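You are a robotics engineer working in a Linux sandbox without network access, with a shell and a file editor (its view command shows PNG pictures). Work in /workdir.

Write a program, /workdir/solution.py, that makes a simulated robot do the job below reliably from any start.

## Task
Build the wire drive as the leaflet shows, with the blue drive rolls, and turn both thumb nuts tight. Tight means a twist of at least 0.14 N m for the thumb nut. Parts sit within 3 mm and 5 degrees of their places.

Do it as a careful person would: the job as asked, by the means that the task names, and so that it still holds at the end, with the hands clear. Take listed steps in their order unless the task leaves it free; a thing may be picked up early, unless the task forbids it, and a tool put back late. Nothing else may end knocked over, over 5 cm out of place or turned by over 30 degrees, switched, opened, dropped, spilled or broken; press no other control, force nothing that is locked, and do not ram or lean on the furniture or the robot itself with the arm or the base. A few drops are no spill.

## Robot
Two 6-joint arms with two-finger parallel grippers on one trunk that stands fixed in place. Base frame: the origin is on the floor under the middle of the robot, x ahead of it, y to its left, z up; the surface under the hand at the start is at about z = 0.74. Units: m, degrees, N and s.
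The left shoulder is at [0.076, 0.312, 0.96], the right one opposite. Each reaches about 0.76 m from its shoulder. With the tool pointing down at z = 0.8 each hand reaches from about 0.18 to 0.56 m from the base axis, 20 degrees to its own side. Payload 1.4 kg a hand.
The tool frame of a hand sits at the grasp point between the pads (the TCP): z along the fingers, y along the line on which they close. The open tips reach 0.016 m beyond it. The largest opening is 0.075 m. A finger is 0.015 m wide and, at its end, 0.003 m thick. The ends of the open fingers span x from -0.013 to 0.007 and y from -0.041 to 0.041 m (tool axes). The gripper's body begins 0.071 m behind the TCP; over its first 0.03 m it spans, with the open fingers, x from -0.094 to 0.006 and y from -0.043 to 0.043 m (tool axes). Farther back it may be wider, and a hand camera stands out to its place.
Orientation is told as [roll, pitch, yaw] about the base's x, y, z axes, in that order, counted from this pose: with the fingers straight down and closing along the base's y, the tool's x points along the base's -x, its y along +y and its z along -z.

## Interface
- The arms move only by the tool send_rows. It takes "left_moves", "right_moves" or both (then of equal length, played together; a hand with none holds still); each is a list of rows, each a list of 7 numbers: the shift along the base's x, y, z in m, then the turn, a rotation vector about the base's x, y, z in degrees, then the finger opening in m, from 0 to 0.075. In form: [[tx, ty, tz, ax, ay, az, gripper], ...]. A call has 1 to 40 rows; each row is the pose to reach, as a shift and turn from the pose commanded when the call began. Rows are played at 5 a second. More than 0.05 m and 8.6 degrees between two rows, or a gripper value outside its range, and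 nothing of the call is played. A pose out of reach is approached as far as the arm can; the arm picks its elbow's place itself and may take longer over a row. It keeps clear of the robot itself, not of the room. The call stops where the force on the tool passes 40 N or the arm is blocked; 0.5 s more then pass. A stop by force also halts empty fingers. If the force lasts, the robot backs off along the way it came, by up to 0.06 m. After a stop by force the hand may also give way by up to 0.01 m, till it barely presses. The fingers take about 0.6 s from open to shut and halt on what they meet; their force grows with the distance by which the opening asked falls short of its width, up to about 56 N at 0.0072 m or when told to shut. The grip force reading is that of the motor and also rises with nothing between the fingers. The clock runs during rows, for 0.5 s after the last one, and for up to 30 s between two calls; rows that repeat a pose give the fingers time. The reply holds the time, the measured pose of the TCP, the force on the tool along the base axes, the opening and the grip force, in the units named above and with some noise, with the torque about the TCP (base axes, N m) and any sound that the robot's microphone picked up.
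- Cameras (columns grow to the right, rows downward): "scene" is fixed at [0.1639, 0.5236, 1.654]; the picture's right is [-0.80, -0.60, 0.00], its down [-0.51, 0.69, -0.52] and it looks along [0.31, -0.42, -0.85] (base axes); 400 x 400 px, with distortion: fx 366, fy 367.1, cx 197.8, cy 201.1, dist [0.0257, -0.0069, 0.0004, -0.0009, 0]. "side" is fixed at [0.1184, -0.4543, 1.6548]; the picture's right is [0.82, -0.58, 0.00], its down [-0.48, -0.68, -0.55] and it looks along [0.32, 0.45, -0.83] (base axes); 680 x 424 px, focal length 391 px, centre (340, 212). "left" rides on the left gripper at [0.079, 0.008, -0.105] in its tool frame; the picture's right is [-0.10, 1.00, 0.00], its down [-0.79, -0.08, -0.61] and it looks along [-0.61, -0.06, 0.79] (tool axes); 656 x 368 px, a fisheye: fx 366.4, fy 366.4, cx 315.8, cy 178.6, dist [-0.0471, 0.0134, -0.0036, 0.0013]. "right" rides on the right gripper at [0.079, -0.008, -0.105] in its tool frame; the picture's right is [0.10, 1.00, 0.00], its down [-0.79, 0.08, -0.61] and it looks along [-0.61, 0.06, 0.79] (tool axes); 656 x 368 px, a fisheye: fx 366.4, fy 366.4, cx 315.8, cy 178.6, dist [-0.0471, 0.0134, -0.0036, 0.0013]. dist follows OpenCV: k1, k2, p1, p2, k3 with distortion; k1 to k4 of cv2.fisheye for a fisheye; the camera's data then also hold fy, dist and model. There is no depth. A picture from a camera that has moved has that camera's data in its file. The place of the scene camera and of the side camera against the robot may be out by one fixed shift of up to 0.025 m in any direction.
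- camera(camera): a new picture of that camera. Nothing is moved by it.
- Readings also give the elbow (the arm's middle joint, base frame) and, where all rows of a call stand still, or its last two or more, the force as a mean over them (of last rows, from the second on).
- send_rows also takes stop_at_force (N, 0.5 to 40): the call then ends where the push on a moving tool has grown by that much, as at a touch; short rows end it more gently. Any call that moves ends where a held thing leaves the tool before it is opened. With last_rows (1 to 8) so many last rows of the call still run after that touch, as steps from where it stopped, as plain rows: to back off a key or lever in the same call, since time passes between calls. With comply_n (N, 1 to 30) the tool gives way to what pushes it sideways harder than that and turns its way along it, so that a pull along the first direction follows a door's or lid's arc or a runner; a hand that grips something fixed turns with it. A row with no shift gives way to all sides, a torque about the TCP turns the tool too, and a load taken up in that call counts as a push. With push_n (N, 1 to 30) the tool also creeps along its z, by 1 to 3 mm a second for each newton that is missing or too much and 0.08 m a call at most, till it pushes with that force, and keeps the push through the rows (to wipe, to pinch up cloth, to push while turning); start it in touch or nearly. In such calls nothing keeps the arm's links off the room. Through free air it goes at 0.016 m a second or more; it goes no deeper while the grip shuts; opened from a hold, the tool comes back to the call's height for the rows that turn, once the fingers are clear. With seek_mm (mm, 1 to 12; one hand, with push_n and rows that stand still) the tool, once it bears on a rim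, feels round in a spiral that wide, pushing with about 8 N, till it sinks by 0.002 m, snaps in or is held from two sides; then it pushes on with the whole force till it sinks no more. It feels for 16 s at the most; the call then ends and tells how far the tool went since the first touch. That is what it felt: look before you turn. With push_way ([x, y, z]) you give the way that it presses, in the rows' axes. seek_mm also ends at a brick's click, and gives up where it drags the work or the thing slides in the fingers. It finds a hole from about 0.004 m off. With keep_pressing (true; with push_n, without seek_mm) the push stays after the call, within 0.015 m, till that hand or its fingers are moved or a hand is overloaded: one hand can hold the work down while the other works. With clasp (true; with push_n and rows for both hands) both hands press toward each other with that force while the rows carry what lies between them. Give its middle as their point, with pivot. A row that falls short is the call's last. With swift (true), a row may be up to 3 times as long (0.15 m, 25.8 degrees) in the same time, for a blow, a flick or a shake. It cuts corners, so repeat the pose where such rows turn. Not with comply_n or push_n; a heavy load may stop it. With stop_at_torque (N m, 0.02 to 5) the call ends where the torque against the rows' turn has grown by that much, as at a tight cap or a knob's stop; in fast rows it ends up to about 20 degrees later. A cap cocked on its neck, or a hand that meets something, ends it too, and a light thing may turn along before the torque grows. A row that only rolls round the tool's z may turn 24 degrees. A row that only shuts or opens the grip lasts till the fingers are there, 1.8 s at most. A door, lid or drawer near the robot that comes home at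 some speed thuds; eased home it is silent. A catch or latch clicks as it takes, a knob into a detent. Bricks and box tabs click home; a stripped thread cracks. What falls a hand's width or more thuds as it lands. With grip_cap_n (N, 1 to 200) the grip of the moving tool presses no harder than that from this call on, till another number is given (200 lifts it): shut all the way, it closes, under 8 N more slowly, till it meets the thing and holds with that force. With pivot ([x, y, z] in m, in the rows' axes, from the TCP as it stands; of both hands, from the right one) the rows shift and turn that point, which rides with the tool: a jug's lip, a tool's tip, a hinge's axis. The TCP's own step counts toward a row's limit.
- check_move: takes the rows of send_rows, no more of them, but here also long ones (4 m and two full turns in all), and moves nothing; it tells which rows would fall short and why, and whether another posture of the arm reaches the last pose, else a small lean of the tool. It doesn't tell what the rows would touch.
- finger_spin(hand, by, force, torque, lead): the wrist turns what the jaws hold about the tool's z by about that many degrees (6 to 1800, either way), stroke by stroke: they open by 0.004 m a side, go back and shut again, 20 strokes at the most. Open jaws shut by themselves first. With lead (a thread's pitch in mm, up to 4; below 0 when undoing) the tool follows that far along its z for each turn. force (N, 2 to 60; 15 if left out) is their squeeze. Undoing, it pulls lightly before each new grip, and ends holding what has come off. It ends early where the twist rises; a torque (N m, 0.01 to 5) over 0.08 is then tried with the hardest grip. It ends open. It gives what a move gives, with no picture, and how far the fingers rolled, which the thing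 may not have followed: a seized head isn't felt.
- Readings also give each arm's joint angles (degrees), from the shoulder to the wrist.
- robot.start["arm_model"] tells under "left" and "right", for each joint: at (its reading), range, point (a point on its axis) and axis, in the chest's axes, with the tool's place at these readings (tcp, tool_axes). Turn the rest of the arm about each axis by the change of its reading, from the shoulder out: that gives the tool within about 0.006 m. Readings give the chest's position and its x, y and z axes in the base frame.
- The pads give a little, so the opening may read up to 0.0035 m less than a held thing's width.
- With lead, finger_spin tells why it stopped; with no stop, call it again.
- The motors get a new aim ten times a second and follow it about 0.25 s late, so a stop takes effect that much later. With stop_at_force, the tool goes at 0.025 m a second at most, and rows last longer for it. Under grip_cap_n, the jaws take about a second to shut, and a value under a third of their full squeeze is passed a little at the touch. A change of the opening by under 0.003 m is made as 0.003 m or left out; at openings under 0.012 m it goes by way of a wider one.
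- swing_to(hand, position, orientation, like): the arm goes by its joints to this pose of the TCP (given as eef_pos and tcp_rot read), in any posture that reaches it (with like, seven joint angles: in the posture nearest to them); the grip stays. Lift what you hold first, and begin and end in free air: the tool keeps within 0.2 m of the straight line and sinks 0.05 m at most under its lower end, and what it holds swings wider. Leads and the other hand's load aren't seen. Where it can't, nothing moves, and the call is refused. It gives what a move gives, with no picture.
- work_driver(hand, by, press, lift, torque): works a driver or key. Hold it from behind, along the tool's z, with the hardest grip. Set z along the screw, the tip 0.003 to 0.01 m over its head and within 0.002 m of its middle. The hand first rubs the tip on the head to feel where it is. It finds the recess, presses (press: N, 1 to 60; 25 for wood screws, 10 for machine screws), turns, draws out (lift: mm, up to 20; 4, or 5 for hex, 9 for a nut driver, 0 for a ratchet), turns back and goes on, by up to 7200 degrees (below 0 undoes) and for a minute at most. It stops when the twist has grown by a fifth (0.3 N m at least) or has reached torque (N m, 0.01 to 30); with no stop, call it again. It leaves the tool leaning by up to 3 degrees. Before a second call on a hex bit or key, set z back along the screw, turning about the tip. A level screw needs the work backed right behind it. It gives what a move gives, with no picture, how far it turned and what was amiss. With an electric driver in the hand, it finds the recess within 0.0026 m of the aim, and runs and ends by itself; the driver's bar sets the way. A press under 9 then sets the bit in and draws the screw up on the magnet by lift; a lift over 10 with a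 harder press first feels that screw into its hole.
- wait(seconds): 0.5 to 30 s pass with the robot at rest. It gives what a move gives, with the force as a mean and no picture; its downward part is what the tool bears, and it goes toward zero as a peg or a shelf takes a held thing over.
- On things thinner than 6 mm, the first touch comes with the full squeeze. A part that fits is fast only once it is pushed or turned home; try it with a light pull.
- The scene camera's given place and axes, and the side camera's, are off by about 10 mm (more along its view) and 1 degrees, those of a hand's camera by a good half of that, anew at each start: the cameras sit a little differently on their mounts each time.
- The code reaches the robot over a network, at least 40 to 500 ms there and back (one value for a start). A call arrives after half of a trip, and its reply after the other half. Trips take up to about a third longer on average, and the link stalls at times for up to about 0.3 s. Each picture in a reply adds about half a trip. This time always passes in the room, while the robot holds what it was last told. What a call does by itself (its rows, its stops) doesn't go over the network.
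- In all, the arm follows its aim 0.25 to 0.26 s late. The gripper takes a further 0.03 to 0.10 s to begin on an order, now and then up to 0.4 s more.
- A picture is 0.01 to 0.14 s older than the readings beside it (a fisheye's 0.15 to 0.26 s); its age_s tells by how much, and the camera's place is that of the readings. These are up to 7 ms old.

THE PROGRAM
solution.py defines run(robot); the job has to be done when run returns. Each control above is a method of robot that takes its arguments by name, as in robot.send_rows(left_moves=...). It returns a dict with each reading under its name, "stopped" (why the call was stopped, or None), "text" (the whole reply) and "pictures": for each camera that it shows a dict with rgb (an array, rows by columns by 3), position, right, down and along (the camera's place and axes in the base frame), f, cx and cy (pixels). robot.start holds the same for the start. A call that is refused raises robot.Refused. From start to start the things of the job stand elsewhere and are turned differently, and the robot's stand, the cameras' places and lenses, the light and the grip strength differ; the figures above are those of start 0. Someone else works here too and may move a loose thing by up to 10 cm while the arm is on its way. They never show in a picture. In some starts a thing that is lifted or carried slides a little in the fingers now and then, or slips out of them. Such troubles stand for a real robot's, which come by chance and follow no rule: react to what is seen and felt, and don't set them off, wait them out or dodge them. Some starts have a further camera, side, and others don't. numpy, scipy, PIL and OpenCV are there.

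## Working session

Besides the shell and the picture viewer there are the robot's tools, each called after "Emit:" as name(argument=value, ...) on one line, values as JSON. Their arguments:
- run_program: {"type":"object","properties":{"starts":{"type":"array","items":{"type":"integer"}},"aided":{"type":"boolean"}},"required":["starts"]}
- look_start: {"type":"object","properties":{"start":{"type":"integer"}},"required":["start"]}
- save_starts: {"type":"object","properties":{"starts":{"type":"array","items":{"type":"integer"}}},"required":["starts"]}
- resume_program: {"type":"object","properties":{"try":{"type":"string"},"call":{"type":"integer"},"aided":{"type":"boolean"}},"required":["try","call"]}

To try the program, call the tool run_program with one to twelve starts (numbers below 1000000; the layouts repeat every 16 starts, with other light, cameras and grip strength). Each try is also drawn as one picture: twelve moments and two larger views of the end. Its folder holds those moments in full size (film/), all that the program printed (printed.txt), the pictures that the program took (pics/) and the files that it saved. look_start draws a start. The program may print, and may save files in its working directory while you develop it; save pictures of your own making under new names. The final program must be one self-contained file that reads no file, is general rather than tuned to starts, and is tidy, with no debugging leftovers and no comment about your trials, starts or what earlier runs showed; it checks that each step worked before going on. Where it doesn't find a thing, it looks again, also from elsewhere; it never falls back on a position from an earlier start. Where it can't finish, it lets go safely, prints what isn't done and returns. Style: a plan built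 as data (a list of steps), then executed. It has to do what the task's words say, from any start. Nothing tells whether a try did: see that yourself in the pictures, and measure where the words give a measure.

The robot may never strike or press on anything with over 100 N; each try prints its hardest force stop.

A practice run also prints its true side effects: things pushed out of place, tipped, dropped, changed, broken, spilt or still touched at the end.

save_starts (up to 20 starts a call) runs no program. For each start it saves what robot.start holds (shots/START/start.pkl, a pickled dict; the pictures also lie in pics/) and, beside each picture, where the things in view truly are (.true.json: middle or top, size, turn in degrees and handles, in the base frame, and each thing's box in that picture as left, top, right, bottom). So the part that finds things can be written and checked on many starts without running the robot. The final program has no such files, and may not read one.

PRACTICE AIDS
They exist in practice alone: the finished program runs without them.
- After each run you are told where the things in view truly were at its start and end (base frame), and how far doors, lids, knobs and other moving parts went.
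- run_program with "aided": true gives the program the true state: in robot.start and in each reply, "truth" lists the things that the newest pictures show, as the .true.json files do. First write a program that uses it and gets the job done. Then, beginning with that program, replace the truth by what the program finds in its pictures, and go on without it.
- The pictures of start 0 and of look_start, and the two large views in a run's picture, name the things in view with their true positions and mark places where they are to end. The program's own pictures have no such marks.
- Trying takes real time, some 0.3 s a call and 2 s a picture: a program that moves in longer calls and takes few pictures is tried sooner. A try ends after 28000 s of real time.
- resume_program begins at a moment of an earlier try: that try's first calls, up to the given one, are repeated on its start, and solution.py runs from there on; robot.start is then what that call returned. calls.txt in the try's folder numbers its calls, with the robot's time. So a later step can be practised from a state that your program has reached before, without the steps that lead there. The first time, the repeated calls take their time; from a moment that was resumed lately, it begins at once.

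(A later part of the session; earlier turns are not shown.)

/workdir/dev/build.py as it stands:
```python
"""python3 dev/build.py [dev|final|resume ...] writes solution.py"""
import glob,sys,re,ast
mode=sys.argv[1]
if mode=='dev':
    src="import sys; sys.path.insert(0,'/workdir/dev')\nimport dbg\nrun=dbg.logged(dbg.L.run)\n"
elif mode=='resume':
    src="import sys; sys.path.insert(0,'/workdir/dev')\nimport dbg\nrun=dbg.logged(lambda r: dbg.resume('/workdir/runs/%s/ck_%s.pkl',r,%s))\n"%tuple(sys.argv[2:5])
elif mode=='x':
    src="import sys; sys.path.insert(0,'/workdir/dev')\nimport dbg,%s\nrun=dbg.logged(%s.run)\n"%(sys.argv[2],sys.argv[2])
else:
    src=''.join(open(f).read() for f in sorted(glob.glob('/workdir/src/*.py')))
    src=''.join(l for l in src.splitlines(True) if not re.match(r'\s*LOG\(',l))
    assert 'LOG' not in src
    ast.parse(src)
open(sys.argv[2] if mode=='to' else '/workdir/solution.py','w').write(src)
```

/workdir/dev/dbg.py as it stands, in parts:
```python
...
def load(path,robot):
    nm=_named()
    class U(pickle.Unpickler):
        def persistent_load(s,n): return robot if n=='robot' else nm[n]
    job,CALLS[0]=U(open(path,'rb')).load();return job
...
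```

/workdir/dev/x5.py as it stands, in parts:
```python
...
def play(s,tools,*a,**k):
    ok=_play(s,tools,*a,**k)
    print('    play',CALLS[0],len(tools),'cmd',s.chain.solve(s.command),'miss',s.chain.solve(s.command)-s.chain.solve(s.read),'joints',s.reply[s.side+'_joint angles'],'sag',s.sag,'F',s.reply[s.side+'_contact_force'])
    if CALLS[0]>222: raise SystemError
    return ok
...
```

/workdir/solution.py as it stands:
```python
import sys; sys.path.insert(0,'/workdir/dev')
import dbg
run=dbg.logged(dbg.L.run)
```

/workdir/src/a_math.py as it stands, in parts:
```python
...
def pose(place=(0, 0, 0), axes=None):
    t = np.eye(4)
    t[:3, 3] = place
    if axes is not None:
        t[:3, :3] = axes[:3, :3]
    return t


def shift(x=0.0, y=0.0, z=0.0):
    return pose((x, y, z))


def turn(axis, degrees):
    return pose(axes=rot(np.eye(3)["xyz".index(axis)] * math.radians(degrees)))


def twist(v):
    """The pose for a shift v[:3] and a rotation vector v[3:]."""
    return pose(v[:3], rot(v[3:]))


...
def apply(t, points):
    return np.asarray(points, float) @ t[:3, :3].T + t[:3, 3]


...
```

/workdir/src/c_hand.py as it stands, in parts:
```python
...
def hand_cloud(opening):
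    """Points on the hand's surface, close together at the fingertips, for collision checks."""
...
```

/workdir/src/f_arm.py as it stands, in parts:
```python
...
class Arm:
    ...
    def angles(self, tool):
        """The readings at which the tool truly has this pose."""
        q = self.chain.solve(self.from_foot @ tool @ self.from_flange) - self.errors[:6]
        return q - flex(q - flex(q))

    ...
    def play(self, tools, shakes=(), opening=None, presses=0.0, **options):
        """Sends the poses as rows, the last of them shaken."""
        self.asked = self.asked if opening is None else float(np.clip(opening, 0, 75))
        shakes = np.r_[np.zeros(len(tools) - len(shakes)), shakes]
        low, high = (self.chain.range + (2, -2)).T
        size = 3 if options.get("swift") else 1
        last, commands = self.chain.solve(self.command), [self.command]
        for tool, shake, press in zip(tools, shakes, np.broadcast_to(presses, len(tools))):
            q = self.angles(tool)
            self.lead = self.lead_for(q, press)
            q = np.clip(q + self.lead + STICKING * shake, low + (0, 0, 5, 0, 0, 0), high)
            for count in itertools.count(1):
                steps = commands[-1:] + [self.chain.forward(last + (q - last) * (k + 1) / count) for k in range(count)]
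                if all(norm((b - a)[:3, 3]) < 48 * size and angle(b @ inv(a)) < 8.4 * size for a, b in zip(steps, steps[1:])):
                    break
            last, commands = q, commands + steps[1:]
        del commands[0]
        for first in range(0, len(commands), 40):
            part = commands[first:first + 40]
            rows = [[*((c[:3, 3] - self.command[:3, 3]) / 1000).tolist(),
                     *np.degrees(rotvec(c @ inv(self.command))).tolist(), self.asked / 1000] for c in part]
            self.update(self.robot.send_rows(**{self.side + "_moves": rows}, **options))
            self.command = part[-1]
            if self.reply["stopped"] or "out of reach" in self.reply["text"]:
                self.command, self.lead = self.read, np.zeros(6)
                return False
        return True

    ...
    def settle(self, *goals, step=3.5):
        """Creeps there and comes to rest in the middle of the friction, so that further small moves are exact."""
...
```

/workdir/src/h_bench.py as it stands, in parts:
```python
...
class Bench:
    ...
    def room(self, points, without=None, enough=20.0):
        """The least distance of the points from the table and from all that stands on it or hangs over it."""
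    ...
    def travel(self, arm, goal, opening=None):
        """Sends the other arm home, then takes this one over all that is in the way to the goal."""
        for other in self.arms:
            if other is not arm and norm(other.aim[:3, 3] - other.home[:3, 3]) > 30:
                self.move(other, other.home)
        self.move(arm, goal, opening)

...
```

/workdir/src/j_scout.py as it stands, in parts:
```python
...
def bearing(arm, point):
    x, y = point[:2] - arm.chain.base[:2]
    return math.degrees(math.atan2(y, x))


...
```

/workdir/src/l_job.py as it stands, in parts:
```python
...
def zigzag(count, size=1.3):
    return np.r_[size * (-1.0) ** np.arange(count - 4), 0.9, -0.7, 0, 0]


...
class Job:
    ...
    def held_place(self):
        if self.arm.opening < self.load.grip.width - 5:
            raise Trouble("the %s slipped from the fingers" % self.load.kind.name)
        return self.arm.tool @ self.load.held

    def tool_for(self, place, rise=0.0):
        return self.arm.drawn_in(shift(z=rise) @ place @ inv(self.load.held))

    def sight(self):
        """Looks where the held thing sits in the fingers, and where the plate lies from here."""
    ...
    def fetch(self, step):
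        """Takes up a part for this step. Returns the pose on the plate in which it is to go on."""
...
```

View /workdir/v/a.png

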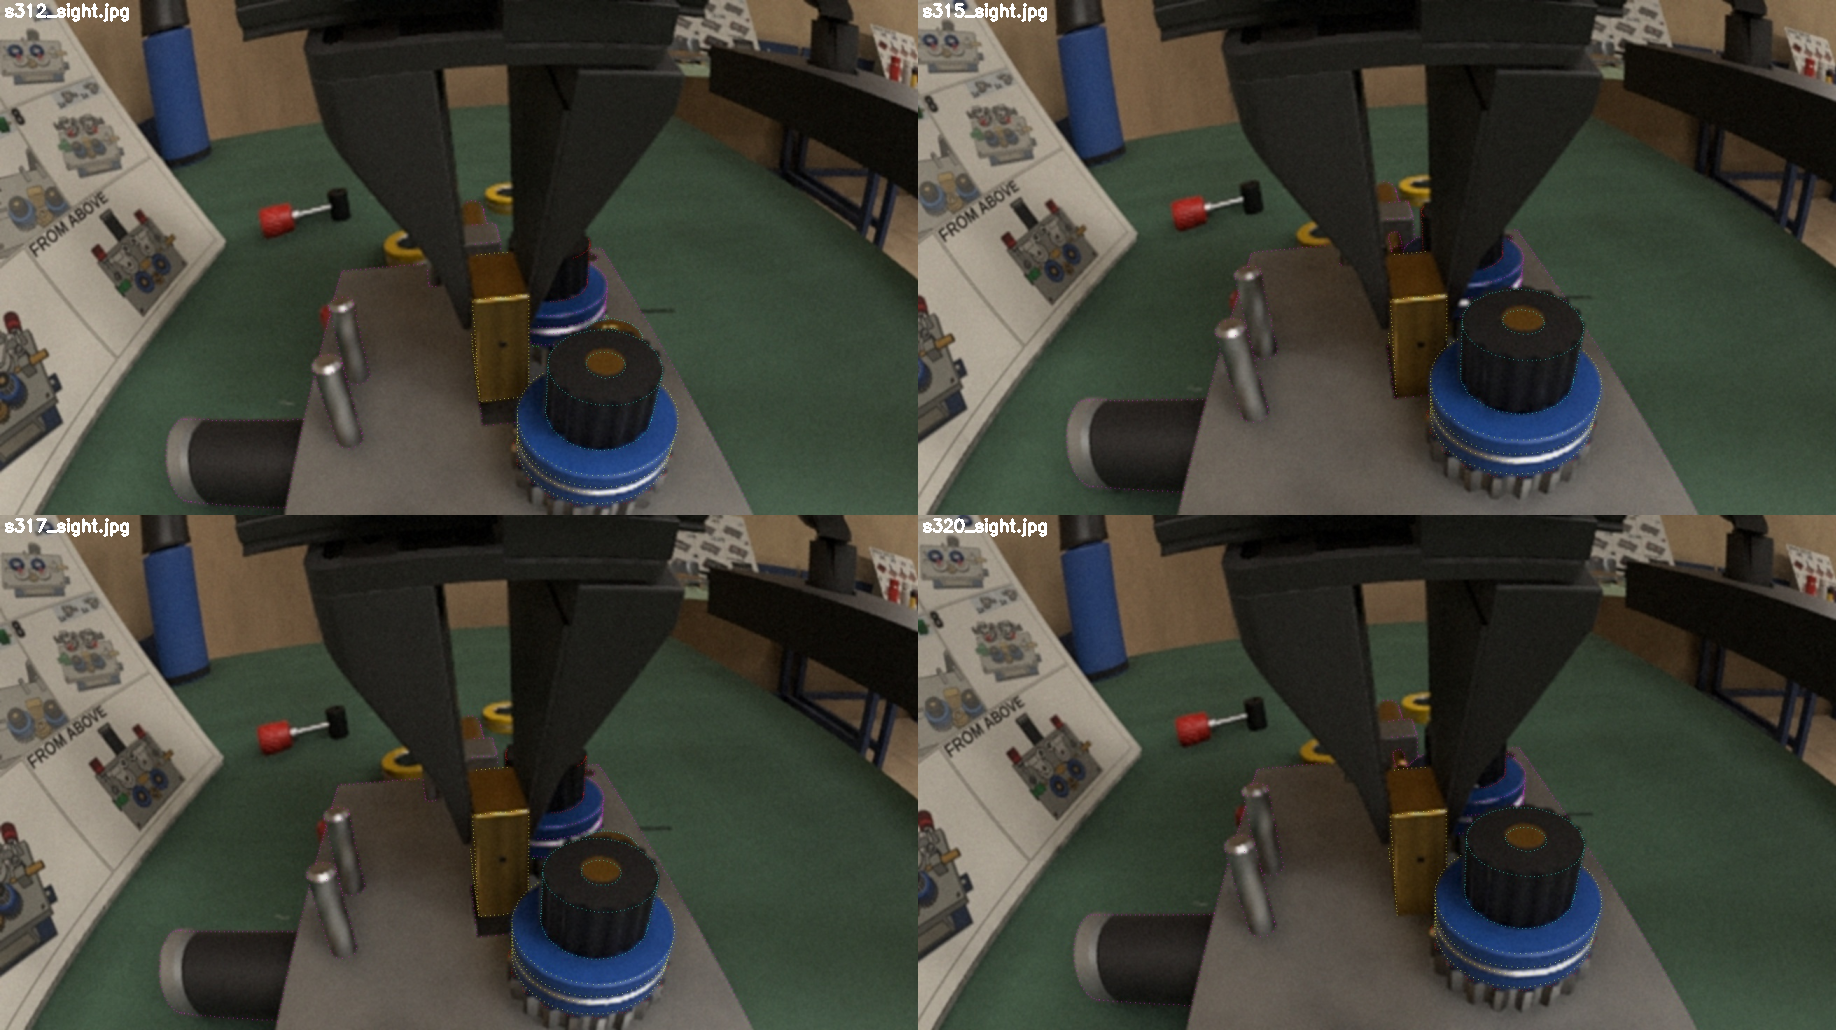

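```bash
cd /workdir && grep -n "DONE" runs/033_start54/out.txt | cut -c1-80; cat dev/x5.py | head -30
cat > dev/x6.py <<'EOF'
from dbg import *
import dbg
def feel2(J,goal,entry,err,tip,d,over,force):
    frame=J.plate[:3,:3]@turn('z',d)[:3,:3]
    def tool(out,up,share=1.0):
        return J.tool_for(pose(goal[:3,3]+frame@(out,0,entry+up)+J.plate[:3,:3]@np.r_[err,0],rot(frame[:,1]*math.radians(tip*share))@goal[:3,:3]))
    J.arm.settle(tool(-3.5,5),step=6)
    a=J.plate[:3,:3].T@(J.held_place()-goal)[:3,3]
    sw=np.arange(-3.5,over,0.7)
    tools=[tool(-3.5,u) for u in (3,1,0,-1)]+[tool(o,-1) for o in sw]+[tool(over*k,-2,k) for k in (1,1,0.75,0.5,0.25,0,0,0,0)]
    J.arm.play(tools,zigzag(len(tools)),presses=np.r_[0,0,0.5,1,np.full(len(sw),force),np.full(9,2.2)])
    return a,J.plate[:3,:3].T@(J.held_place()-goal)[:3,3]
def run(robot):
    J=load('/workdir/runs/033_start54/ck_8.pkl',robot);step=PLAN[9];bench=J.bench
    goal=J.fetch(step)
    bench.travel(J.arm,J.tool_for(bench.plate@goal,22));J.sight()
    print('room',bench.room(apply(J.tool_for(bench.plate@goal),hand_cloud(14))))
    L.LOG=lambda *a:None
    for name,args in (('tip5',(5,-53,6,1.2)),('tip5b',(5,-127,6,1.2)),('tip7',(7,-53,6,1.0))):
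      for err in ((0,0),(1.5,0),(-1.5,0),(0,1.5),(0,-1.5),(1.5,1.5),(-1.5,-1.5),(2,-1),(-2,1)):
        J.arm.settle(J.tool_for(J.plate@goal,14),step=6);J.sight()
        a,b=feel2(J,J.plate@goal,step.entry,err,*args)
        print(name,err,a,b,'IN' if b[2]<3.5 else '--')
EOF
python3 dev/build.py x x6
```

```text
50:[63 133s] DONE 0 fit small gear real 181 cpu 17
74:[83 180s] DONE 1 fit left large gear real 249 cpu 23
94:[101 224s] DONE 2 fit right large gear real 313 cpu 27
117:[121 270s] DONE 3 fit left blue roll real 385 cpu 32
138:[140 318s] DONE 4 fit right blue roll real 465 cpu 37
158:[159 373s] DONE 5 start left thumb nut real 536 cpu 42
184:[218 522s] DONE 6 tighten left thumb nut real 734 cpu 43
208:[239 576s] DONE 7 start right thumb nut real 799 cpu 47
238:[303 741s] DONE 8 tighten right thumb nut real 1026 cpu 48
300:[351 872s] DONE 9 fit middle guide real 1240 cpu 58
324:[371 916s] DONE 10 fit inlet guide real 1299 cpu 63
351:[394 975s] DONE 11 fit left pressure arm real 1382 cpu 72
385:[422 1047s] DONE 12 fit right pressure arm real 1485 cpu 81
423:[458 1150s] DONE 13 fit left tensioner real 1658 cpu 100
454:[489 1234s] DONE 14 fit right tensioner real 1814 cpu 114
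from dbg import *
_play=Arm.play
def play(s,tools,*a,**k):
    ok=_play(s,tools,*a,**k)
    print('    play',CALLS[0],len(tools),'cmd',s.chain.solve(s.command),'miss',s.chain.solve(s.command)-s.chain.solve(s.read),'joints',s.reply[s.side+'_joint angles'],'sag',s.sag,'F',s.reply[s.side+'_contact_force'])
    if CALLS[0]>222: raise SystemError
    return ok
Arm.play=play
def run(robot): resume('/workdir/runs/030_start61/ck_4.pkl',robot,6)
```

Emit:
resume_program(try="033_start54", call=303)

```text
start 54: the program ran to its end; ended at 1101 s after 115 calls; force stops 0; side effects: wd guide is still touched; picture: runs/034_start54/film.png
truly, at the start (base frame, m): small gear middle [0.56, 0.218, 0.749], turned -121.0 degrees; large gear middle [0.413, 0.184, 0.75], turned -90.0 degrees; drive roll middle [0.387, -0.036, 0.746], turned -83.0 degrees; left-hand pressure arm middle [0.641, 0.409, 0.761], turned -95.0 degrees; tensioner middle [0.549, -0.066, 0.752], turned -59.0 degrees; large gear middle [0.366, 0.33, 0.75], turned -99.0 degrees; drive roll middle [0.563, -0.305, 0.746], turned -102.0 degrees; right-hand pressure arm middle [0.637, 0.155, 0.761], turned -64.0 degrees; tensioner middle [0.629, -0.21, 0.752], turned -69.0 degrees; middle wire guide middle [0.506, 0.238, 0.757], turned -92.0 degrees; inlet guide middle [0.506, 0.181, 0.757], turned -68.0 degrees; thumb nut middle [0.524, -0.242, 0.747], turned -69.0 degrees; thumb nut middle [0.401, -0.165, 0.747], turned -111.0 degrees; drive roll middle [0.463, -0.215, 0.746], turned -90.0 degrees
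truly, at the end (base frame, m): small gear middle [0.469, 0.05, 0.799], turned -171.0 degrees; large gear middle [0.483, 0.081, 0.8], turned -124.0 degrees; drive roll middle [0.482, 0.082, 0.804], turned 26.0 degrees; left-hand pressure arm middle [0.641, 0.409, 0.761], turned -95.0 degrees; tensioner middle [0.549, -0.066, 0.752], turned -59.0 degrees; large gear middle [0.482, 0.019, 0.8], turned -148.0 degrees; drive roll middle [0.482, 0.018, 0.804], turned 128.0 degrees; right-hand pressure arm middle [0.637, 0.155, 0.761], turned -64.0 degrees; tensioner middle [0.629, -0.21, 0.752], turned -69.0 degrees; middle wire guide middle [0.501, 0.053, 0.807], turned -90.0 degrees; inlet guide middle [0.506, 0.181, 0.757], turned -68.0 degrees; thumb nut middle [0.483, 0.019, 0.818], turned -43.0 degrees; thumb nut middle [0.483, 0.081, 0.818], turned -56.0 degrees; drive roll middle [0.538, -0.14, 0.746], turned -90.0 degrees; drive roll middle [0.463, -0.215, 0.746], turned -90.0 degrees; leaflet middle [0.807, 0.014, 0.873], turned -95.0 degrees
```

```bash
cd /workdir && cut -c1-200 runs/034_start54/out.txt | tail -32
```

```text
[307 751s] spot middle guide 16 0.52 [ 1.01  0.82  0.35 -0.06  0.2   1.04]
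[307 751s] at grasp [0.3  0.13 0.74]
[308 752s] closed 13.30 13.80
[310 758s] sight 0.51 [ 0.67 -0.04 -0.46  0.08 -0.78  0.01] slid 0.51 plate [ 2.82 -1.27 -0.18] 
room 6.052676423247133
tip5 (0, 0) [-1.77  2.97  7.86] [-0.57  0.17  2.69] IN
tip5 (1.5, 0) [-0.54  3.17 11.22] [-0.74 -2.56  5.43] --
tip5 (-1.5, 0) [-4.68  2.72  9.47] [-2.42 -1.06  5.65] --
tip5 (0, 1.5) [-3.48  3.25  8.11] [-1.17  0.54  4.35] --
tip5 (0, -1.5) [-2.56 -0.36 10.08] [-2.38 -2.64  6.24] --
tip5 (1.5, 1.5) [ 1.8   5.4  12.66] [ 0.14 -1.21  5.29] --
tip5 (-1.5, -1.5) [-3.49  0.49  9.31] [-1.03 -5.34  6.33] --
tip5 (2, -1) [-0.21  3.52  9.94] [-1.21 -4.37  5.8 ] --
tip5 (-2, 1) [-4.56  3.68 10.65] [-2.8  -2.11  5.89] --
tip5b (0, 0) [ 2.05  2.8  12.64] [-1.45 -3.11  5.45] --
tip5b (1.5, 0) [ 4.17  4.57 10.36] [-0.82 -3.3   5.61] --
tip5b (-1.5, 0) [ 0.3   1.44 11.65] [-3.24 -0.5   5.82] --
tip5b (0, 1.5) [ 1.25  4.15 10.99] [-1.99 -2.01  5.41] --
tip5b (0, -1.5) [ 2.    2.24 10.97] [-0.62 -3.58  5.3 ] --
tip5b (1.5, 1.5) [3.59 2.4  8.5 ] [-0.59 -1.24  5.83] --
tip5b (-1.5, -1.5) [ 0.74  1.64 11.42] [-2.25 -1.85  7.11] --
tip5b (2, -1) [3.25 1.79 8.78] [-0.33 -2.87  6.85] --
tip5b (-2, 1) [-0.51  2.68 10.5 ] [-3.24 -1.03  5.63] --
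tip7 (0, 0) [-3.82  1.1   7.26] [-1.35 -3.5   6.04] --
tip7 (1.5, 0) [-0.39  2.67  9.29] [-0.05 -0.64  5.21] --
tip7 (-1.5, 0) [-5.17  1.83  9.07] [-2.74 -1.69  6.24] --
tip7 (0, 1.5) [-2.11  4.66 10.36] [-2.56 -0.54  5.46] --
tip7 (0, -1.5) [-2.91  1.98 11.16] [-1.32 -5.    6.36] --
tip7 (1.5, 1.5) [ 0.02  5.2  12.57] [-0.69 -1.41  6.08] --
tip7 (-1.5, -1.5) [-3.66  0.89 10.62] [-0.75 -5.08  6.05] --
tip7 (2, -1) [-0.82  0.66  9.81] [-0.52 -0.96  5.66] --
tip7 (-2, 1) [-4.38  4.37 11.98] [-3.24 -1.82  5.38] --
```

```bash
cd /workdir && grep -h -A400 "WAY inlet" runs/029*/out.txt runs/030*/out.txt | awk '/WAY inlet/{p=1;print} /DONE 10/{p=0} p&&/felt to/{print}' | cut -c1-150 | head -40
cat > dev/x6.py <<'EOF'
from dbg import *
import dbg
rng=np.random.default_rng(0)
def mk(J,goal,entry,err):
    frame=turn('z',bearing(J.arm,goal[:3,3]))[:3,:3]
    def tool(out,up,yaw=0.0,aside=0.0): return J.tool_for(pose(frame@(out+err[0],aside+err[1],entry+up))@goal@turn('z',yaw))
    return tool,lambda: frame.T@(J.held_place()-goal)[:3,3]
def old(J,tool,where):
    J.arm.settle(tool(-2,6),step=6);a=where()
    path=[(-2,z) for z in (4,2.5,1,-0.5,-2,-3.5,-5,-6.5)]+[(r,-7) for r in (-1,0,1,0,-1.5,-3,-4.5,-3,-1.5)]+[(0,-9)]+[(0,-11)]*4
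    w=np.sin(np.arange(len(path))*1.1)*np.r_[np.zeros(6),np.full(len(path)-10,2.0),np.zeros(4)]
    J.arm.play([tool(r,z,y) for (r,z),y in zip(path,w)],zigzag(len(path)));return a
def light(f,wig=2.0,size=1.3):
  def g(J,tool,where):
    J.arm.settle(tool(-3,4),step=6);a=where()
    sw=np.r_[-3:4.1:0.5,3.5:-2.1:-0.7]
    tools=[tool(-3,u) for u in (2,0,-0.5)]+[tool(o,-0.5,wig*math.sin(1.1*k)) for k,o in enumerate(sw)]+[tool(0,-1,wig*math.sin(1.1*k)) for k in range(6)]+[tool(0,-1)]*4
    J.arm.play(tools,zigzag(len(tools),size),presses=np.r_[0,0,0,np.full(len(sw),f),np.linspace(f,2.5,10)]);return a
  return g
def peck(J,tool,where):
    J.arm.settle(tool(0,3.5),step=6);a=where()
    tools=[tool(0,u) for u in (2.5,1.5,0.7,0)]+[tool(0,-0.5,2*math.sin(1.1*k)) for k in range(12)]+[tool(0,-1)]*4
    J.arm.play(tools,zigzag(len(tools)),presses=np.r_[0,0,0,0,np.linspace(0,2.5,16)]);return a
def circle(f,r):
  def g(J,tool,where):
    J.arm.settle(tool(0,4),step=6);a=where();n=26
    t=np.arange(n)*0.55;R=r*np.minimum(1,np.minimum(np.arange(n)/6,(n-1-np.arange(n))/8))
    tools=[tool(0,u) for u in (2.5,1,0)]+[tool(R[k]*math.cos(t[k]),-0.5,2*math.sin(1.3*k),R[k]*math.sin(t[k])) for k in range(n)]+[tool(0,-1)]*6
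    J.arm.play(tools,zigzag(len(tools)),presses=np.r_[0,0,0,np.linspace(0.3,f,n),np.linspace(f,2.5,6)]);return a
  return g
def run(robot):
    J=load('/workdir/runs/033_start54/ck_8.pkl',robot);step=PLAN[9];bench=J.bench
    goal=J.fetch(step)
    bench.travel(J.arm,J.tool_for(bench.plate@goal,22));J.sight()
    L.LOG=lambda *a:None
    res={}
    for k in range(8):
      err=rng.normal(0,0.5,2)
      for name,f in (('old',old),('light.5',light(0.5)),('light.9',light(0.9)),('peck',peck),('circle',circle(1.0,3.0))):
        J.arm.settle(J.tool_for(J.plate@goal,14),step=6);J.sight()
        tool,where=mk(J,J.plate@goal,step.entry,err)
        a=f(J,tool,where);b=where()
        res.setdefault(name,[]).append((err,a,b))
    for name,v in res.items():
        for err,a,b in v: print(name,err,a,b,'IN' if b[2]<4.2 else '--')
EOF
```

```text
[327 735s] WAY inlet guide [445. 286.] left 5.15 tilt 0 closing 0 25.0 
[342 769s] felt to 0 6.50 [0.67 0.99 3.15]
[346 780s] felt to 0 6.50 [1.07 0.2  1.29]
[310 736s] WAY inlet guide [457. 275.] left 4.85 tilt 0 closing 0 25.0 
[321 762s] felt to 0 6.50 [0.53 1.76 1.27]
[314 741s] WAY inlet guide [522. 205.] left 3.96 tilt 16 closing 0 20.0 
[332 785s] WAY inlet guide [522. 205.] left 3.98 tilt 16 closing 0 20.0 
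[348 826s] felt to 0 6.50 [ 1.99 -0.42  1.2 ]
[325 856s] WAY inlet guide [486. 239.] left 3.71 tilt 16 closing 0 20.0 
[336 885s] felt to 0 6.50 [0.57 0.61 4.11]
[340 897s] felt to 0 6.50 [ 0.46 -0.47  3.97]
[344 908s] felt to 1 6.50 [0.82 0.45 4.02]
[348 920s] felt to -1 6.50 [ 0.45 -0.44  4.  ]
[352 932s] felt to 0 6.50 [ 0.85 -0.25  4.16]
[356 944s] felt to 2 6.50 [0.25 0.94 3.85]
[360 955s] felt to -2 6.50 [ 0.4  -0.59  4.31]
[367 975s] WAY inlet guide [420. 193.] left 3.11 tilt 16 closing 0 20.0 
[378 1004s] felt to 0 6.50 [0.16 1.12 1.11]
[332 793s] WAY inlet guide [522. 333.] left 4.76 tilt 16 closing 0 20.0 
[345 823s] felt to 0 6.50 [0.31 1.15 1.02]
[316 825s] WAY inlet guide [564. 164.] left 3.84 tilt 24 closing 0 25.0 
[327 854s] felt to 0 6.50 [ 0.31 -0.06  1.49]
[316 765s] WAY inlet guide [498. 178.] left 3.35 tilt 16 closing 0 20.0 
[329 795s] felt to 0 6.50 [ 4.7  -0.61  6.54]
[333 805s] felt to 0 6.50 [ 0.22 -0.12  0.83]
[357 896s] WAY inlet guide [418. 272.] left 3.85 tilt 16 closing 0 20.0 
[368 926s] felt to 0 6.50 [ 4.1  -0.05  6.23]
[372 937s] felt to 0 6.50 [ 3.64 -0.89  6.73]
[376 949s] felt to 1 6.50 [4.49 1.03 6.21]
[380 960s] felt to -1 6.50 [ 3.26 -0.24  6.47]
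[384 972s] felt to 0 6.50 [ 3.83 -0.2   6.83]
[388 983s] felt to 2 6.50 [2.63 1.63 5.93]
[392 994s] felt to -2 6.50 [ 2.81 -2.    6.62]
[399 1014s] WAY inlet guide [422. 183.] left 3.22 tilt 16 closing 0 20.0 
[410 1042s] felt to 0 6.50 [0.48 1.01 3.93]
[414 1054s] felt to 0 6.50 [0.49 0.15 3.97]
[418 1066s] felt to 1 6.50 [0.38 0.66 3.86]
[422 1077s] felt to -1 6.50 [ 4.14 -1.53  9.86]
[426 1089s] felt to 0 6.50 [0.73 0.21 3.5 ]
[430 1101s] felt to 2 6.50 [0.63 1.76 3.31]
```

Emit:
resume_program(try="033_start54", call=303)

```text
start 54: the program ran to its end; ended at 1292 s after 167 calls; force stops 0; side effects: wd guide is still touched; picture: runs/035_start54/film.png
truly, at the start (base frame, m): small gear middle [0.56, 0.218, 0.749], turned -121.0 degrees; large gear middle [0.413, 0.184, 0.75], turned -90.0 degrees; drive roll middle [0.387, -0.036, 0.746], turned -83.0 degrees; left-hand pressure arm middle [0.641, 0.409, 0.761], turned -95.0 degrees; tensioner middle [0.549, -0.066, 0.752], turned -59.0 degrees; large gear middle [0.366, 0.33, 0.75], turned -99.0 degrees; drive roll middle [0.563, -0.305, 0.746], turned -102.0 degrees; right-hand pressure arm middle [0.637, 0.155, 0.761], turned -64.0 degrees; tensioner middle [0.629, -0.21, 0.752], turned -69.0 degrees; middle wire guide middle [0.506, 0.238, 0.757], turned -92.0 degrees; inlet guide middle [0.506, 0.181, 0.757], turned -68.0 degrees; thumb nut middle [0.524, -0.242, 0.747], turned -69.0 degrees; thumb nut middle [0.401, -0.165, 0.747], turned -111.0 degrees; drive roll middle [0.463, -0.215, 0.746], turned -90.0 degrees
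truly, at the end (base frame, m): small gear middle [0.469, 0.05, 0.799], turned -171.0 degrees; large gear middle [0.483, 0.081, 0.8], turned -128.0 degrees; drive roll middle [0.482, 0.082, 0.804], turned 28.0 degrees; left-hand pressure arm middle [0.641, 0.409, 0.761], turned -95.0 degrees; tensioner middle [0.549, -0.066, 0.752], turned -59.0 degrees; large gear middle [0.483, 0.019, 0.8], turned -149.0 degrees; drive roll middle [0.483, 0.02, 0.804], turned 123.0 degrees; right-hand pressure arm middle [0.637, 0.155, 0.761], turned -64.0 degrees; tensioner middle [0.629, -0.21, 0.752], turned -69.0 degrees; middle wire guide middle [0.503, 0.05, 0.804], turned -90.0 degrees; inlet guide middle [0.506, 0.181, 0.757], turned -68.0 degrees; thumb nut middle [0.483, 0.019, 0.818], turned -43.0 degrees; thumb nut middle [0.483, 0.081, 0.818], turned -56.0 degrees; drive roll middle [0.538, -0.14, 0.746], turned -90.0 degrees; drive roll middle [0.463, -0.215, 0.746], turned -90.0 degrees; leaflet middle [0.807, 0.014, 0.873], turned -95.0 degrees
```

```bash
cd /workdir; cut -c1-200 runs/035_start54/out.txt | tail -41
```

```text
[310 758s] sight 0.49 [ 0.24 -0.25 -0.14 -0.26 -0.77 -0.09] slid 0.51 plate [ 2.42 -1.19 -0.21] 
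old [ 0.06 -0.07] [-1.83 -0.04  8.6 ] [ 0.86 -0.77  2.58] IN
old [0.32 0.05] [-0.72 -0.65 11.74] [ 4.86 -0.08  5.9 ] --
old [-0.27  0.18] [-1.59  0.91 14.25] [1.09 0.39 4.72] --
old [0.65 0.47] [-0.48  0.58 13.02] [3.92 0.09 5.79] --
old [-0.35 -0.63] [-2.79 -0.3  10.65] [ 3.41 -0.8   5.89] --
old [-0.31  0.02] [-1.29  1.13 12.96] [ 4.07 -0.7   5.21] --
old [-1.16 -0.11] [-1.95 -0.31 13.61] [ 2.31 -0.02  5.58] --
old [-0.62 -0.37] [-2.3  -0.48 12.39] [ 1.93 -1.    5.04] --
light.5 [ 0.06 -0.07] [-3.64  0.09  6.93] [-0.17  0.16  3.19] IN
light.5 [0.32 0.05] [-2.69  0.71 10.12] [-0.08 -0.5   4.29] --
light.5 [-0.27  0.18] [-2.74 -1.01  9.5 ] [-2.2   1.01  5.76] --
light.5 [0.65 0.47] [-1.99 -0.11  8.99] [-1.06  0.63  5.77] --
light.5 [-0.35 -0.63] [-3.53  0.13 10.11] [-2.63  1.21  5.57] --
light.5 [-0.31  0.02] [-1.99 -0.15 12.94] [-3.4   0.39  5.03] --
light.5 [-1.16 -0.11] [-3.44 -0.54 10.32] [-3.21  0.41  5.48] --
light.5 [-0.62 -0.37] [-3.65  0.53  8.91] [-0.08  0.09  1.72] IN
light.9 [ 0.06 -0.07] [-2.71  0.15 10.38] [-3.36  1.15  5.66] --
light.9 [0.32 0.05] [-2.2  -0.57  9.22] [-2.81  0.72  6.32] --
light.9 [-0.27  0.18] [-2.35  1.56 11.48] [-0.44 -0.17  1.63] IN
light.9 [0.65 0.47] [-2.5   0.93 10.66] [-2.04  1.38  4.83] --
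light.9 [-0.35 -0.63] [-2.66 -0.23  9.22] [-0.39  0.45  3.17] IN
light.9 [-0.31  0.02] [-3.44 -0.67  9.3 ] [-0.17 -0.36 -0.23] IN
light.9 [-1.16 -0.11] [-3.47 -0.38  9.22] [-3.05  0.83  6.29] --
light.9 [-0.62 -0.37] [-3.77 -0.73 10.9 ] [-0.06 -1.03  0.93] IN
peck [ 0.06 -0.07] [-1.21 -0.02 12.47] [-1.85  1.41  4.85] --
peck [0.32 0.05] [-0.43  0.12  9.97] [-2.93  0.36  5.58] --
peck [-0.27  0.18] [-1.27 -0.46  7.59] [-2.08  0.88  5.58] --
peck [0.65 0.47] [ 0.96  1.65 10.55] [-2.18  0.46  4.8 ] --
peck [-0.35 -0.63] [ 0.4  -0.69 12.64] [-3.99 -0.58  5.39] --
peck [-0.31  0.02] [ 0.18 -0.58 11.99] [-2.7   0.61  5.53] --
peck [-1.16 -0.11] [-1.11  0.11 12.51] [-3.25  0.44  4.72] --
peck [-0.62 -0.37] [ 0.25 -0.49 11.95] [-0.05 -0.68  2.53] IN
circle [ 0.06 -0.07] [ 1.13  0.41 11.44] [-1.99 -0.54  5.24] --
circle [0.32 0.05] [ 0.56  0.28 11.98] [-0.31 -0.59  4.05] IN
circle [-0.27  0.18] [ 0.02 -0.31 11.87] [-2.76  1.38  5.57] --
circle [0.65 0.47] [-0.12 -0.58  9.01] [-1.79  0.45  5.52] --
circle [-0.35 -0.63] [-0.17 -0.26 10.86] [-1.87  1.18  5.54] --
circle [-0.31  0.02] [-0.8  -0.09  9.56] [-2.73  1.09  5.46] --
circle [-1.16 -0.11] [-1.79  0.36  8.27] [-1.02 -0.24  4.24] --
circle [-0.62 -0.37] [-0.8  -0.43 11.23] [-1.3  -0.99  1.99] IN
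```

```bash
cd /workdir && cat >> dev/x6.py <<'EOF'
RING=[(0,0),(0,0),(0,0),(1,0),(0.5,0.8),(-0.5,0.8),(-1,0),(-0.5,-0.8),(0.5,-0.8),(0,0)]
def servo(f,gain):
  def g(J,tool,where,err):
    J.arm.settle(tool(0,4),step=6);a=where();bias=np.zeros(2);tr=[]
    J.arm.play([tool(0,u) for u in (2.5,1,0,-1,-1,-1,-1,-1)],zigzag(8),presses=np.r_[0,0,0,0.5,np.full(4,f)])
    for k,t in enumerate(RING):
        b=where();tr.append('(%.1f %.1f %.1f)'%tuple(b))
        if b[2]<3.3: break
        bias+=gain*(np.array(t)+err-b[:2])
        J.arm.play([tool(t[0]+bias[0],-1,y,t[1]+bias[1]) for y in (1,2,0,-2,-1,0,0,0)],zigzag(8),presses=f)
    print('   ',*tr,bias)
    return a
  return g
def run(robot):
    J=load('/workdir/runs/033_start54/ck_8.pkl',robot);step=PLAN[9];bench=J.bench
    goal=J.fetch(step)
    bench.travel(J.arm,J.tool_for(bench.plate@goal,22));J.sight()
    L.LOG=lambda *a:None
    for k in range(5):
      err=rng.normal(0,0.5,2)
      for name,f in (('s1',servo(1.0,0.9)),('s2',servo(2.0,1.1))):
        J.arm.settle(J.tool_for(J.plate@goal,14),step=6);J.sight()
        tool,where=mk(J,J.plate@goal,step.entry,err)
        a=f(J,tool,where,err);b=where()
        print(name,err,a,b,'IN' if b[2]<3.3 else '--')
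EOF
```

```text
(no output)
```

Emit:
resume_program(try="033_start54", call=303)

```text
start 54: the program ran to its end; ended at 1041 s after 133 calls; force stops 0; side effects: wd guide is still touched; picture: runs/036_start54/film.png
truly, at the start (base frame, m): small gear middle [0.56, 0.218, 0.749], turned -121.0 degrees; large gear middle [0.413, 0.184, 0.75], turned -90.0 degrees; drive roll middle [0.387, -0.036, 0.746], turned -83.0 degrees; left-hand pressure arm middle [0.641, 0.409, 0.761], turned -95.0 degrees; tensioner middle [0.549, -0.066, 0.752], turned -59.0 degrees; large gear middle [0.366, 0.33, 0.75], turned -99.0 degrees; drive roll middle [0.563, -0.305, 0.746], turned -102.0 degrees; right-hand pressure arm middle [0.637, 0.155, 0.761], turned -64.0 degrees; tensioner middle [0.629, -0.21, 0.752], turned -69.0 degrees; middle wire guide middle [0.506, 0.238, 0.757], turned -92.0 degrees; inlet guide middle [0.506, 0.181, 0.757], turned -68.0 degrees; thumb nut middle [0.524, -0.242, 0.747], turned -69.0 degrees; thumb nut middle [0.401, -0.165, 0.747], turned -111.0 degrees; drive roll middle [0.463, -0.215, 0.746], turned -90.0 degrees
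truly, at the end (base frame, m): small gear middle [0.469, 0.05, 0.799], turned -171.0 degrees; large gear middle [0.483, 0.081, 0.8], turned -123.0 degrees; drive roll middle [0.483, 0.082, 0.804], turned 32.0 degrees; left-hand pressure arm middle [0.641, 0.409, 0.761], turned -95.0 degrees; tensioner middle [0.549, -0.066, 0.752], turned -59.0 degrees; large gear middle [0.483, 0.019, 0.8], turned -149.0 degrees; drive roll middle [0.483, 0.02, 0.804], turned 123.0 degrees; right-hand pressure arm middle [0.637, 0.155, 0.761], turned -64.0 degrees; tensioner middle [0.629, -0.21, 0.752], turned -69.0 degrees; middle wire guide middle [0.503, 0.05, 0.805], turned -90.0 degrees; inlet guide middle [0.506, 0.181, 0.757], turned -68.0 degrees; thumb nut middle [0.483, 0.019, 0.818], turned -43.0 degrees; thumb nut middle [0.483, 0.081, 0.818], turned -56.0 degrees; drive roll middle [0.538, -0.14, 0.746], turned -90.0 degrees; drive roll middle [0.463, -0.215, 0.746], turned -90.0 degrees; leaflet middle [0.807, 0.014, 0.873], turned -95.0 degrees
```

```bash
cd /workdir; cut -c1-260 runs/036_start54/out.txt | tail -21
```

```text
[310 758s] sight 0.46 [-0.74 -0.8  -0.26 -0.92 -0.5  -0.02] slid 0.48 plate [ 2.89 -1.33 -0.39] 
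    (-1.3 -0.4 4.9) (1.2 0.2 7.2) (-1.2 0.9 5.0) (0.3 -0.3 4.5) (1.5 -0.8 5.0) (0.7 0.8 4.4) (0.7 0.1 2.5) [0.1  0.75]
s1 [ 0.06 -0.07] [0.17 0.02 7.79] [0.66 0.05 2.51] IN
    (-1.8 -0.7 5.4) (-0.4 0.9 4.6) (1.1 0.2 4.0) (-0.6 0.0 4.9) (-0.3 0.8 4.1) (0.8 0.3 4.2) (-1.1 1.1 4.0) (-0.9 0.9 4.0) (0.7 -3.0 2.5) [ 3.47 -3.61]
s2 [ 0.06 -0.07] [-1.57 -0.75  8.79] [ 0.69 -3.02  2.52] IN
    (0.1 0.5 7.1) (-0.2 -0.4 6.1) (-0.6 0.7 6.4) (1.8 0.8 6.4) (1.6 -0.5 6.1) (1.0 1.2 8.3) (-1.1 0.8 6.3) (-2.2 0.8 6.9) (-0.4 -1.9 7.7) (3.7 -1.4 7.3) [-0.6  -0.28]
s1 [0.32 0.05] [ 1.06  0.95 12.81] [-0.43 -0.96  4.63] --
    (-2.4 -0.8 5.5) (1.2 1.0 5.8) (-1.0 1.7 4.1) (0.6 -1.5 4.2) (3.5 1.1 4.2) (-1.5 0.7 3.9) (-0.8 0.7 4.8) (-2.6 0.4 4.7) (3.8 -2.1 4.3) (0.1 -1.6 4.0) [2.45 0.96]
s2 [0.32 0.05] [ 0.02 -0.37 12.19] [ 0.32 -0.96  2.61] IN
    (-0.1 0.6 9.9) (-0.0 -0.6 5.8) (-0.8 0.7 4.8) (-0.8 0.4 6.9) (0.2 0.7 5.1) (1.2 1.2 5.4) (-1.8 1.9 6.0) (-0.7 -0.3 5.8) (0.6 -1.3 6.7) (-0.5 -0.8 6.3) [ 0.04 -0.65]
s1 [-0.27  0.18] [-1.05 -0.28 12.57] [-1.04 -0.51  5.04] --
    (-2.5 1.6 6.1) (-0.8 0.5 4.9) (-0.2 -0.4 4.4) (1.1 -0.2 4.4) (0.5 0.5 7.4) (0.2 0.6 4.4) (-2.1 1.3 4.5) (-2.4 0.7 4.3) (0.5 -0.7 4.8) (1.3 -2.3 5.2) [1.86 0.36]
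s2 [-0.27  0.18] [ 0.05  0.18 10.28] [-0.13 -0.55  1.  ] IN
    (1.7 1.5 10.5) (0.5 0.0 5.4) (1.1 0.2 5.9) (-0.5 0.2 6.1) (1.9 1.7 6.1) (1.9 2.0 6.6) (-1.6 0.6 5.0) (-1.6 0.1 4.9) (2.1 -0.2 7.0) (1.8 -0.8 7.3) [-0.64 -0.48]
s1 [0.65 0.47] [ 1.99  1.48 12.57] [-0.7  -0.15  4.89] --
    (-2.2 2.0 5.7) (1.0 0.5 4.6) (1.0 0.1 4.4) (-0.8 0.3 4.3) (4.0 0.5 4.8) (0.7 1.2 4.8) (-0.5 1.5 4.5) (-1.1 0.1 4.7) (0.3 -0.5 6.5) (2.9 -0.5 5.8) [ 1.43 -0.56]
s2 [0.65 0.47] [ 1.49  0.53 12.22] [ 0.67 -0.66 -0.48] IN
    (0.7 -0.8 8.6) (-2.5 -0.0 5.9) (-0.6 -0.6 5.3) (1.5 -1.4 7.3) (1.1 0.7 7.9) (-0.2 0.9 4.8) (-1.6 -0.1 6.4) (-2.3 -1.4 6.9) (-0.9 -1.8 6.3) (1.7 -1.1 8.7) [-0.27 -0.47]
s1 [-0.35 -0.63] [-1.37 -0.05 10.29] [-0.86 -0.45  5.07] --
    (-3.1 0.1 6.9) (0.2 -0.8 3.6) (0.2 -1.2 2.7) [ 2.42 -0.64]
s2 [-0.35 -0.63] [-0.08  0.44 11.52] [ 0.15 -1.17  2.7 ] IN
```

```bash
cd /workdir && cat >> dev/x6.py <<'EOF'
def ramp(top,r,yaw,tip,size=1.3):
  def g(J,goal,entry,err):
    frame=turn('z',bearing(J.arm,goal[:3,3]))[:3,:3];where=lambda: frame.T@(J.held_place()-goal)[:3,3]
    def tool(out,aside,up,w=(0,0,0)): return J.tool_for(pose(frame@(out+err[0],aside+err[1],entry+up))@goal@twist(np.r_[0,0,0,np.radians(w)]))
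    J.arm.settle(tool(0,0,4),step=6);a=where();n=28
    f=np.linspace(0.5,top,n);t=np.arange(n)*0.6;R=r*f*np.minimum(1,(n-1-np.arange(n))/6)
    tools=[tool(0,0,u) for u in (2.5,1,0)]+[tool(R[k]*math.cos(t[k]),R[k]*math.sin(t[k]),-1,np.minimum(1,k/8)*np.array([tip*math.sin(0.85*k),tip*math.cos(0.85*k),yaw*math.sin(1.3*k)])) for k in range(n)]+[tool(0,0,-1)]*6
    J.arm.play(tools,zigzag(len(tools),size),presses=np.r_[0,0,0,f,np.full(6,top)]);return a,where()
  return g
def run(robot):
    J=load('/workdir/runs/033_start54/ck_8.pkl',robot);step=PLAN[9];bench=J.bench
    goal=J.fetch(step)
    bench.travel(J.arm,J.tool_for(bench.plate@goal,22));J.sight()
    L.LOG=lambda *a:None;L.STIFFNESS[3:]=180;res={}
    for k in range(7):
      err=rng.normal(0,0.5,2)
      for name,f in (('5,0,2,0',ramp(5,0,2,0)),('5,1.2,3,0',ramp(5,1.2,3,0)),('5,1.2,3,2',ramp(5,1.2,3,2)),('5,1.2,3,0,soft',ramp(5,1.2,3,0,0.8))):
        J.arm.settle(J.tool_for(J.plate@goal,14),step=6);J.sight()
        a,b=f(J,J.plate@goal,step.entry,err)
        res.setdefault(name,[]).append((err,a,b))
    for name,v in res.items():
        for err,a,b in v: print(name,err,a,b,'IN' if b[2]<2.2 else '--')
EOF
```

```text
(no output)
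```

Emit:
resume_program(try="033_start54", call=303)

```text
start 54: the program ran to its end; ended at 1172 s after 119 calls; force stops 0; side effects: wd guide is still touched; picture: runs/037_start54/film.png
truly, at the start (base frame, m): small gear middle [0.56, 0.218, 0.749], turned -121.0 degrees; large gear middle [0.413, 0.184, 0.75], turned -90.0 degrees; drive roll middle [0.387, -0.036, 0.746], turned -83.0 degrees; left-hand pressure arm middle [0.641, 0.409, 0.761], turned -95.0 degrees; tensioner middle [0.549, -0.066, 0.752], turned -59.0 degrees; large gear middle [0.366, 0.33, 0.75], turned -99.0 degrees; drive roll middle [0.563, -0.305, 0.746], turned -102.0 degrees; right-hand pressure arm middle [0.637, 0.155, 0.761], turned -64.0 degrees; tensioner middle [0.629, -0.21, 0.752], turned -69.0 degrees; middle wire guide middle [0.506, 0.238, 0.757], turned -92.0 degrees; inlet guide middle [0.506, 0.181, 0.757], turned -68.0 degrees; thumb nut middle [0.524, -0.242, 0.747], turned -69.0 degrees; thumb nut middle [0.401, -0.165, 0.747], turned -111.0 degrees; drive roll middle [0.463, -0.215, 0.746], turned -90.0 degrees
truly, at the end (base frame, m): small gear middle [0.469, 0.05, 0.799], turned -171.0 degrees; large gear middle [0.483, 0.081, 0.8], turned -124.0 degrees; drive roll middle [0.482, 0.082, 0.804], turned 31.0 degrees; left-hand pressure arm middle [0.641, 0.409, 0.761], turned -95.0 degrees; tensioner middle [0.549, -0.066, 0.752], turned -59.0 degrees; large gear middle [0.483, 0.019, 0.8], turned -149.0 degrees; drive roll middle [0.483, 0.02, 0.804], turned 123.0 degrees; right-hand pressure arm middle [0.637, 0.155, 0.761], turned -64.0 degrees; tensioner middle [0.629, -0.21, 0.752], turned -69.0 degrees; middle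 wire guide middle [0.5, 0.052, 0.807], turned -90.0 degrees; inlet guide middle [0.506, 0.181, 0.757], turned -68.0 degrees; thumb nut middle [0.483, 0.019, 0.818], turned -43.0 degrees; thumb nut middle [0.483, 0.081, 0.818], turned -56.0 degrees; drive roll middle [0.538, -0.14, 0.746], turned -90.0 degrees; drive roll middle [0.463, -0.215, 0.746], turned -90.0 degrees; leaflet middle [0.807, 0.014, 0.873], turned -95.0 degrees
```

```bash
cd /workdir; cut -c1-260 runs/037_start54/out.txt | tail -29
```

```text
[310 758s] sight 0.48 [-0.98 -0.54  0.32 -0.7  -0.27  0.  ] slid 0.50 plate [ 2.54 -1.29 -0.15] 
5,0,2,0 [ 0.06 -0.07] [ 0.63  0.14 11.07] [-0.16  0.84 -0.94] IN
5,0,2,0 [0.32 0.05] [ 1.94  0.79 12.45] [-1.79  1.17  3.94] --
5,0,2,0 [-0.27  0.18] [ 1.17  0.09 15.18] [-1.22  1.06  4.17] --
5,0,2,0 [0.65 0.47] [ 1.1   1.76 15.11] [-2.19  1.22  4.03] --
5,0,2,0 [-0.35 -0.63] [ 2.19 -0.38 12.89] [-1.92  0.57  3.9 ] --
5,0,2,0 [-0.31  0.02] [-1.69  1.09  9.26] [-1.97  1.34  4.41] --
5,0,2,0 [-1.16 -0.11] [-0.91  0.11 11.04] [-2.42  1.46  4.04] --
5,1.2,3,0 [ 0.06 -0.07] [-1.15  1.18  6.25] [-0.37 -0.9  -0.87] IN
5,1.2,3,0 [0.32 0.05] [ 3.21 -0.79 13.73] [-1.85  1.77  4.07] --
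5,1.2,3,0 [-0.27  0.18] [-0.01  0.31 11.53] [-1.67  1.51  4.33] --
5,1.2,3,0 [0.65 0.47] [0.18 0.21 9.63] [-2.14  1.13  4.34] --
5,1.2,3,0 [-0.35 -0.63] [-1.48 -0.04  7.66] [ 0.16 -1.05 -1.46] IN
5,1.2,3,0 [-0.31  0.02] [-0.15 -0.54 13.15] [-0.46 -0.87 -1.26] IN
5,1.2,3,0 [-1.16 -0.11] [-0.81 -0.02 10.16] [-2.63  0.34  3.85] --
5,1.2,3,2 [ 0.06 -0.07] [ 1.07 -0.13 12.09] [-2.66  1.04  4.03] --
5,1.2,3,2 [0.32 0.05] [ 0.15  0.4  11.47] [-0.33 -0.57 -1.39] IN
5,1.2,3,2 [-0.27  0.18] [ 1.03  0.08 11.35] [-0.19 -0.76 -1.14] IN
5,1.2,3,2 [0.65 0.47] [ 2.34  0.82 13.52] [-1.65  1.12  4.09] --
5,1.2,3,2 [-0.35 -0.63] [-1.33  0.22  7.81] [-2.6   0.52  4.11] --
5,1.2,3,2 [-0.31  0.02] [ 0.63  0.75 11.56] [-0.35 -1.66 -1.28] IN
5,1.2,3,2 [-1.16 -0.11] [ 0.66 -0.39 12.54] [-2.94 -1.4   4.52] --
5,1.2,3,0,soft [ 0.06 -0.07] [-2.43 -0.11  9.76] [-2.26  1.34  4.13] --
5,1.2,3,0,soft [0.32 0.05] [-0.35  0.38  8.22] [-1.74  0.57  4.61] --
5,1.2,3,0,soft [-0.27  0.18] [-0.59  0.21 12.89] [-2.28  0.85  4.18] --
5,1.2,3,0,soft [0.65 0.47] [ 0.6  -0.07 12.74] [-1.99  2.02  3.77] --
5,1.2,3,0,soft [-0.35 -0.63] [ 0.6  -1.06 13.37] [-0.05 -1.13 -1.14] IN
5,1.2,3,0,soft [-0.31  0.02] [-1.74  0.31 10.47] [-0.31 -0.47 -1.14] IN
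5,1.2,3,0,soft [-1.16 -0.11] [-1.94 -0.09  9.74] [-3.19 -0.14  4.35] --
```

```bash
cd /workdir && python3 - <<'EOF'
s=open('src/f_arm.py').read()
s=s.replace("shakes = np.r_[np.zeros(len(tools) - len(shakes)), shakes]","shakes = [0.0] * (len(tools) - len(shakes)) + list(shakes)")
open('src/f_arm.py','w').write(s)
EOF
cat >> dev/x6.py <<'EOF'
def run(robot):
    J=load('/workdir/runs/033_start54/ck_8.pkl',robot);step=PLAN[9];bench=J.bench
    goal=J.fetch(step)
    bench.travel(J.arm,J.tool_for(bench.plate@goal,22));J.sight()
    L.LOG=lambda *a:None;res={}
    g=J.plate@shift(0,18,0)@goal;entry=6.5
    frame=turn('z',bearing(J.arm,g[:3,3]))[:3,:3];where=lambda: frame.T@(J.held_place()-g)[:3,3]
    tool=lambda up: J.tool_for(shift(z=entry+up)@g)
    print('q',J.arm.angles(tool(0)))
    n=20;k=np.arange(n);one=np.ones(n);sq=lambda p,o=0: (-1.0)**((k+o)//p)
    P={'now':(one,one,one),'lat-':(-one,one,one),'pitch-':(one,-one,one),'elbow-':(one,one,-one),'both-':(-one,-one,-one),'mod':(sq(4),sq(4,2),one),'mod3':(sq(3),sq(5,2),sq(8,4)),'none':None}
    for rep in range(3):
      for name,p in P.items():
        J.arm.settle(tool(4),step=6);a=where()
        sh=np.zeros((n,6)) if p is None else zigzag(n)[:,None]*np.c_[p[0],one,p[2],p[1],p[0],one]
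        J.arm.play([tool(u) for u in np.r_[2.5,1,0,np.full(n-3,-1)]],sh,presses=np.r_[0,0,0,0.5,1,1.5,np.full(n-6,2.0)])
        res.setdefault(name,[]).append((a,where()))
    for name,v in res.items(): print(name,*['%s>%s'%x for x in v])
EOF
```

```text
(no output)
```

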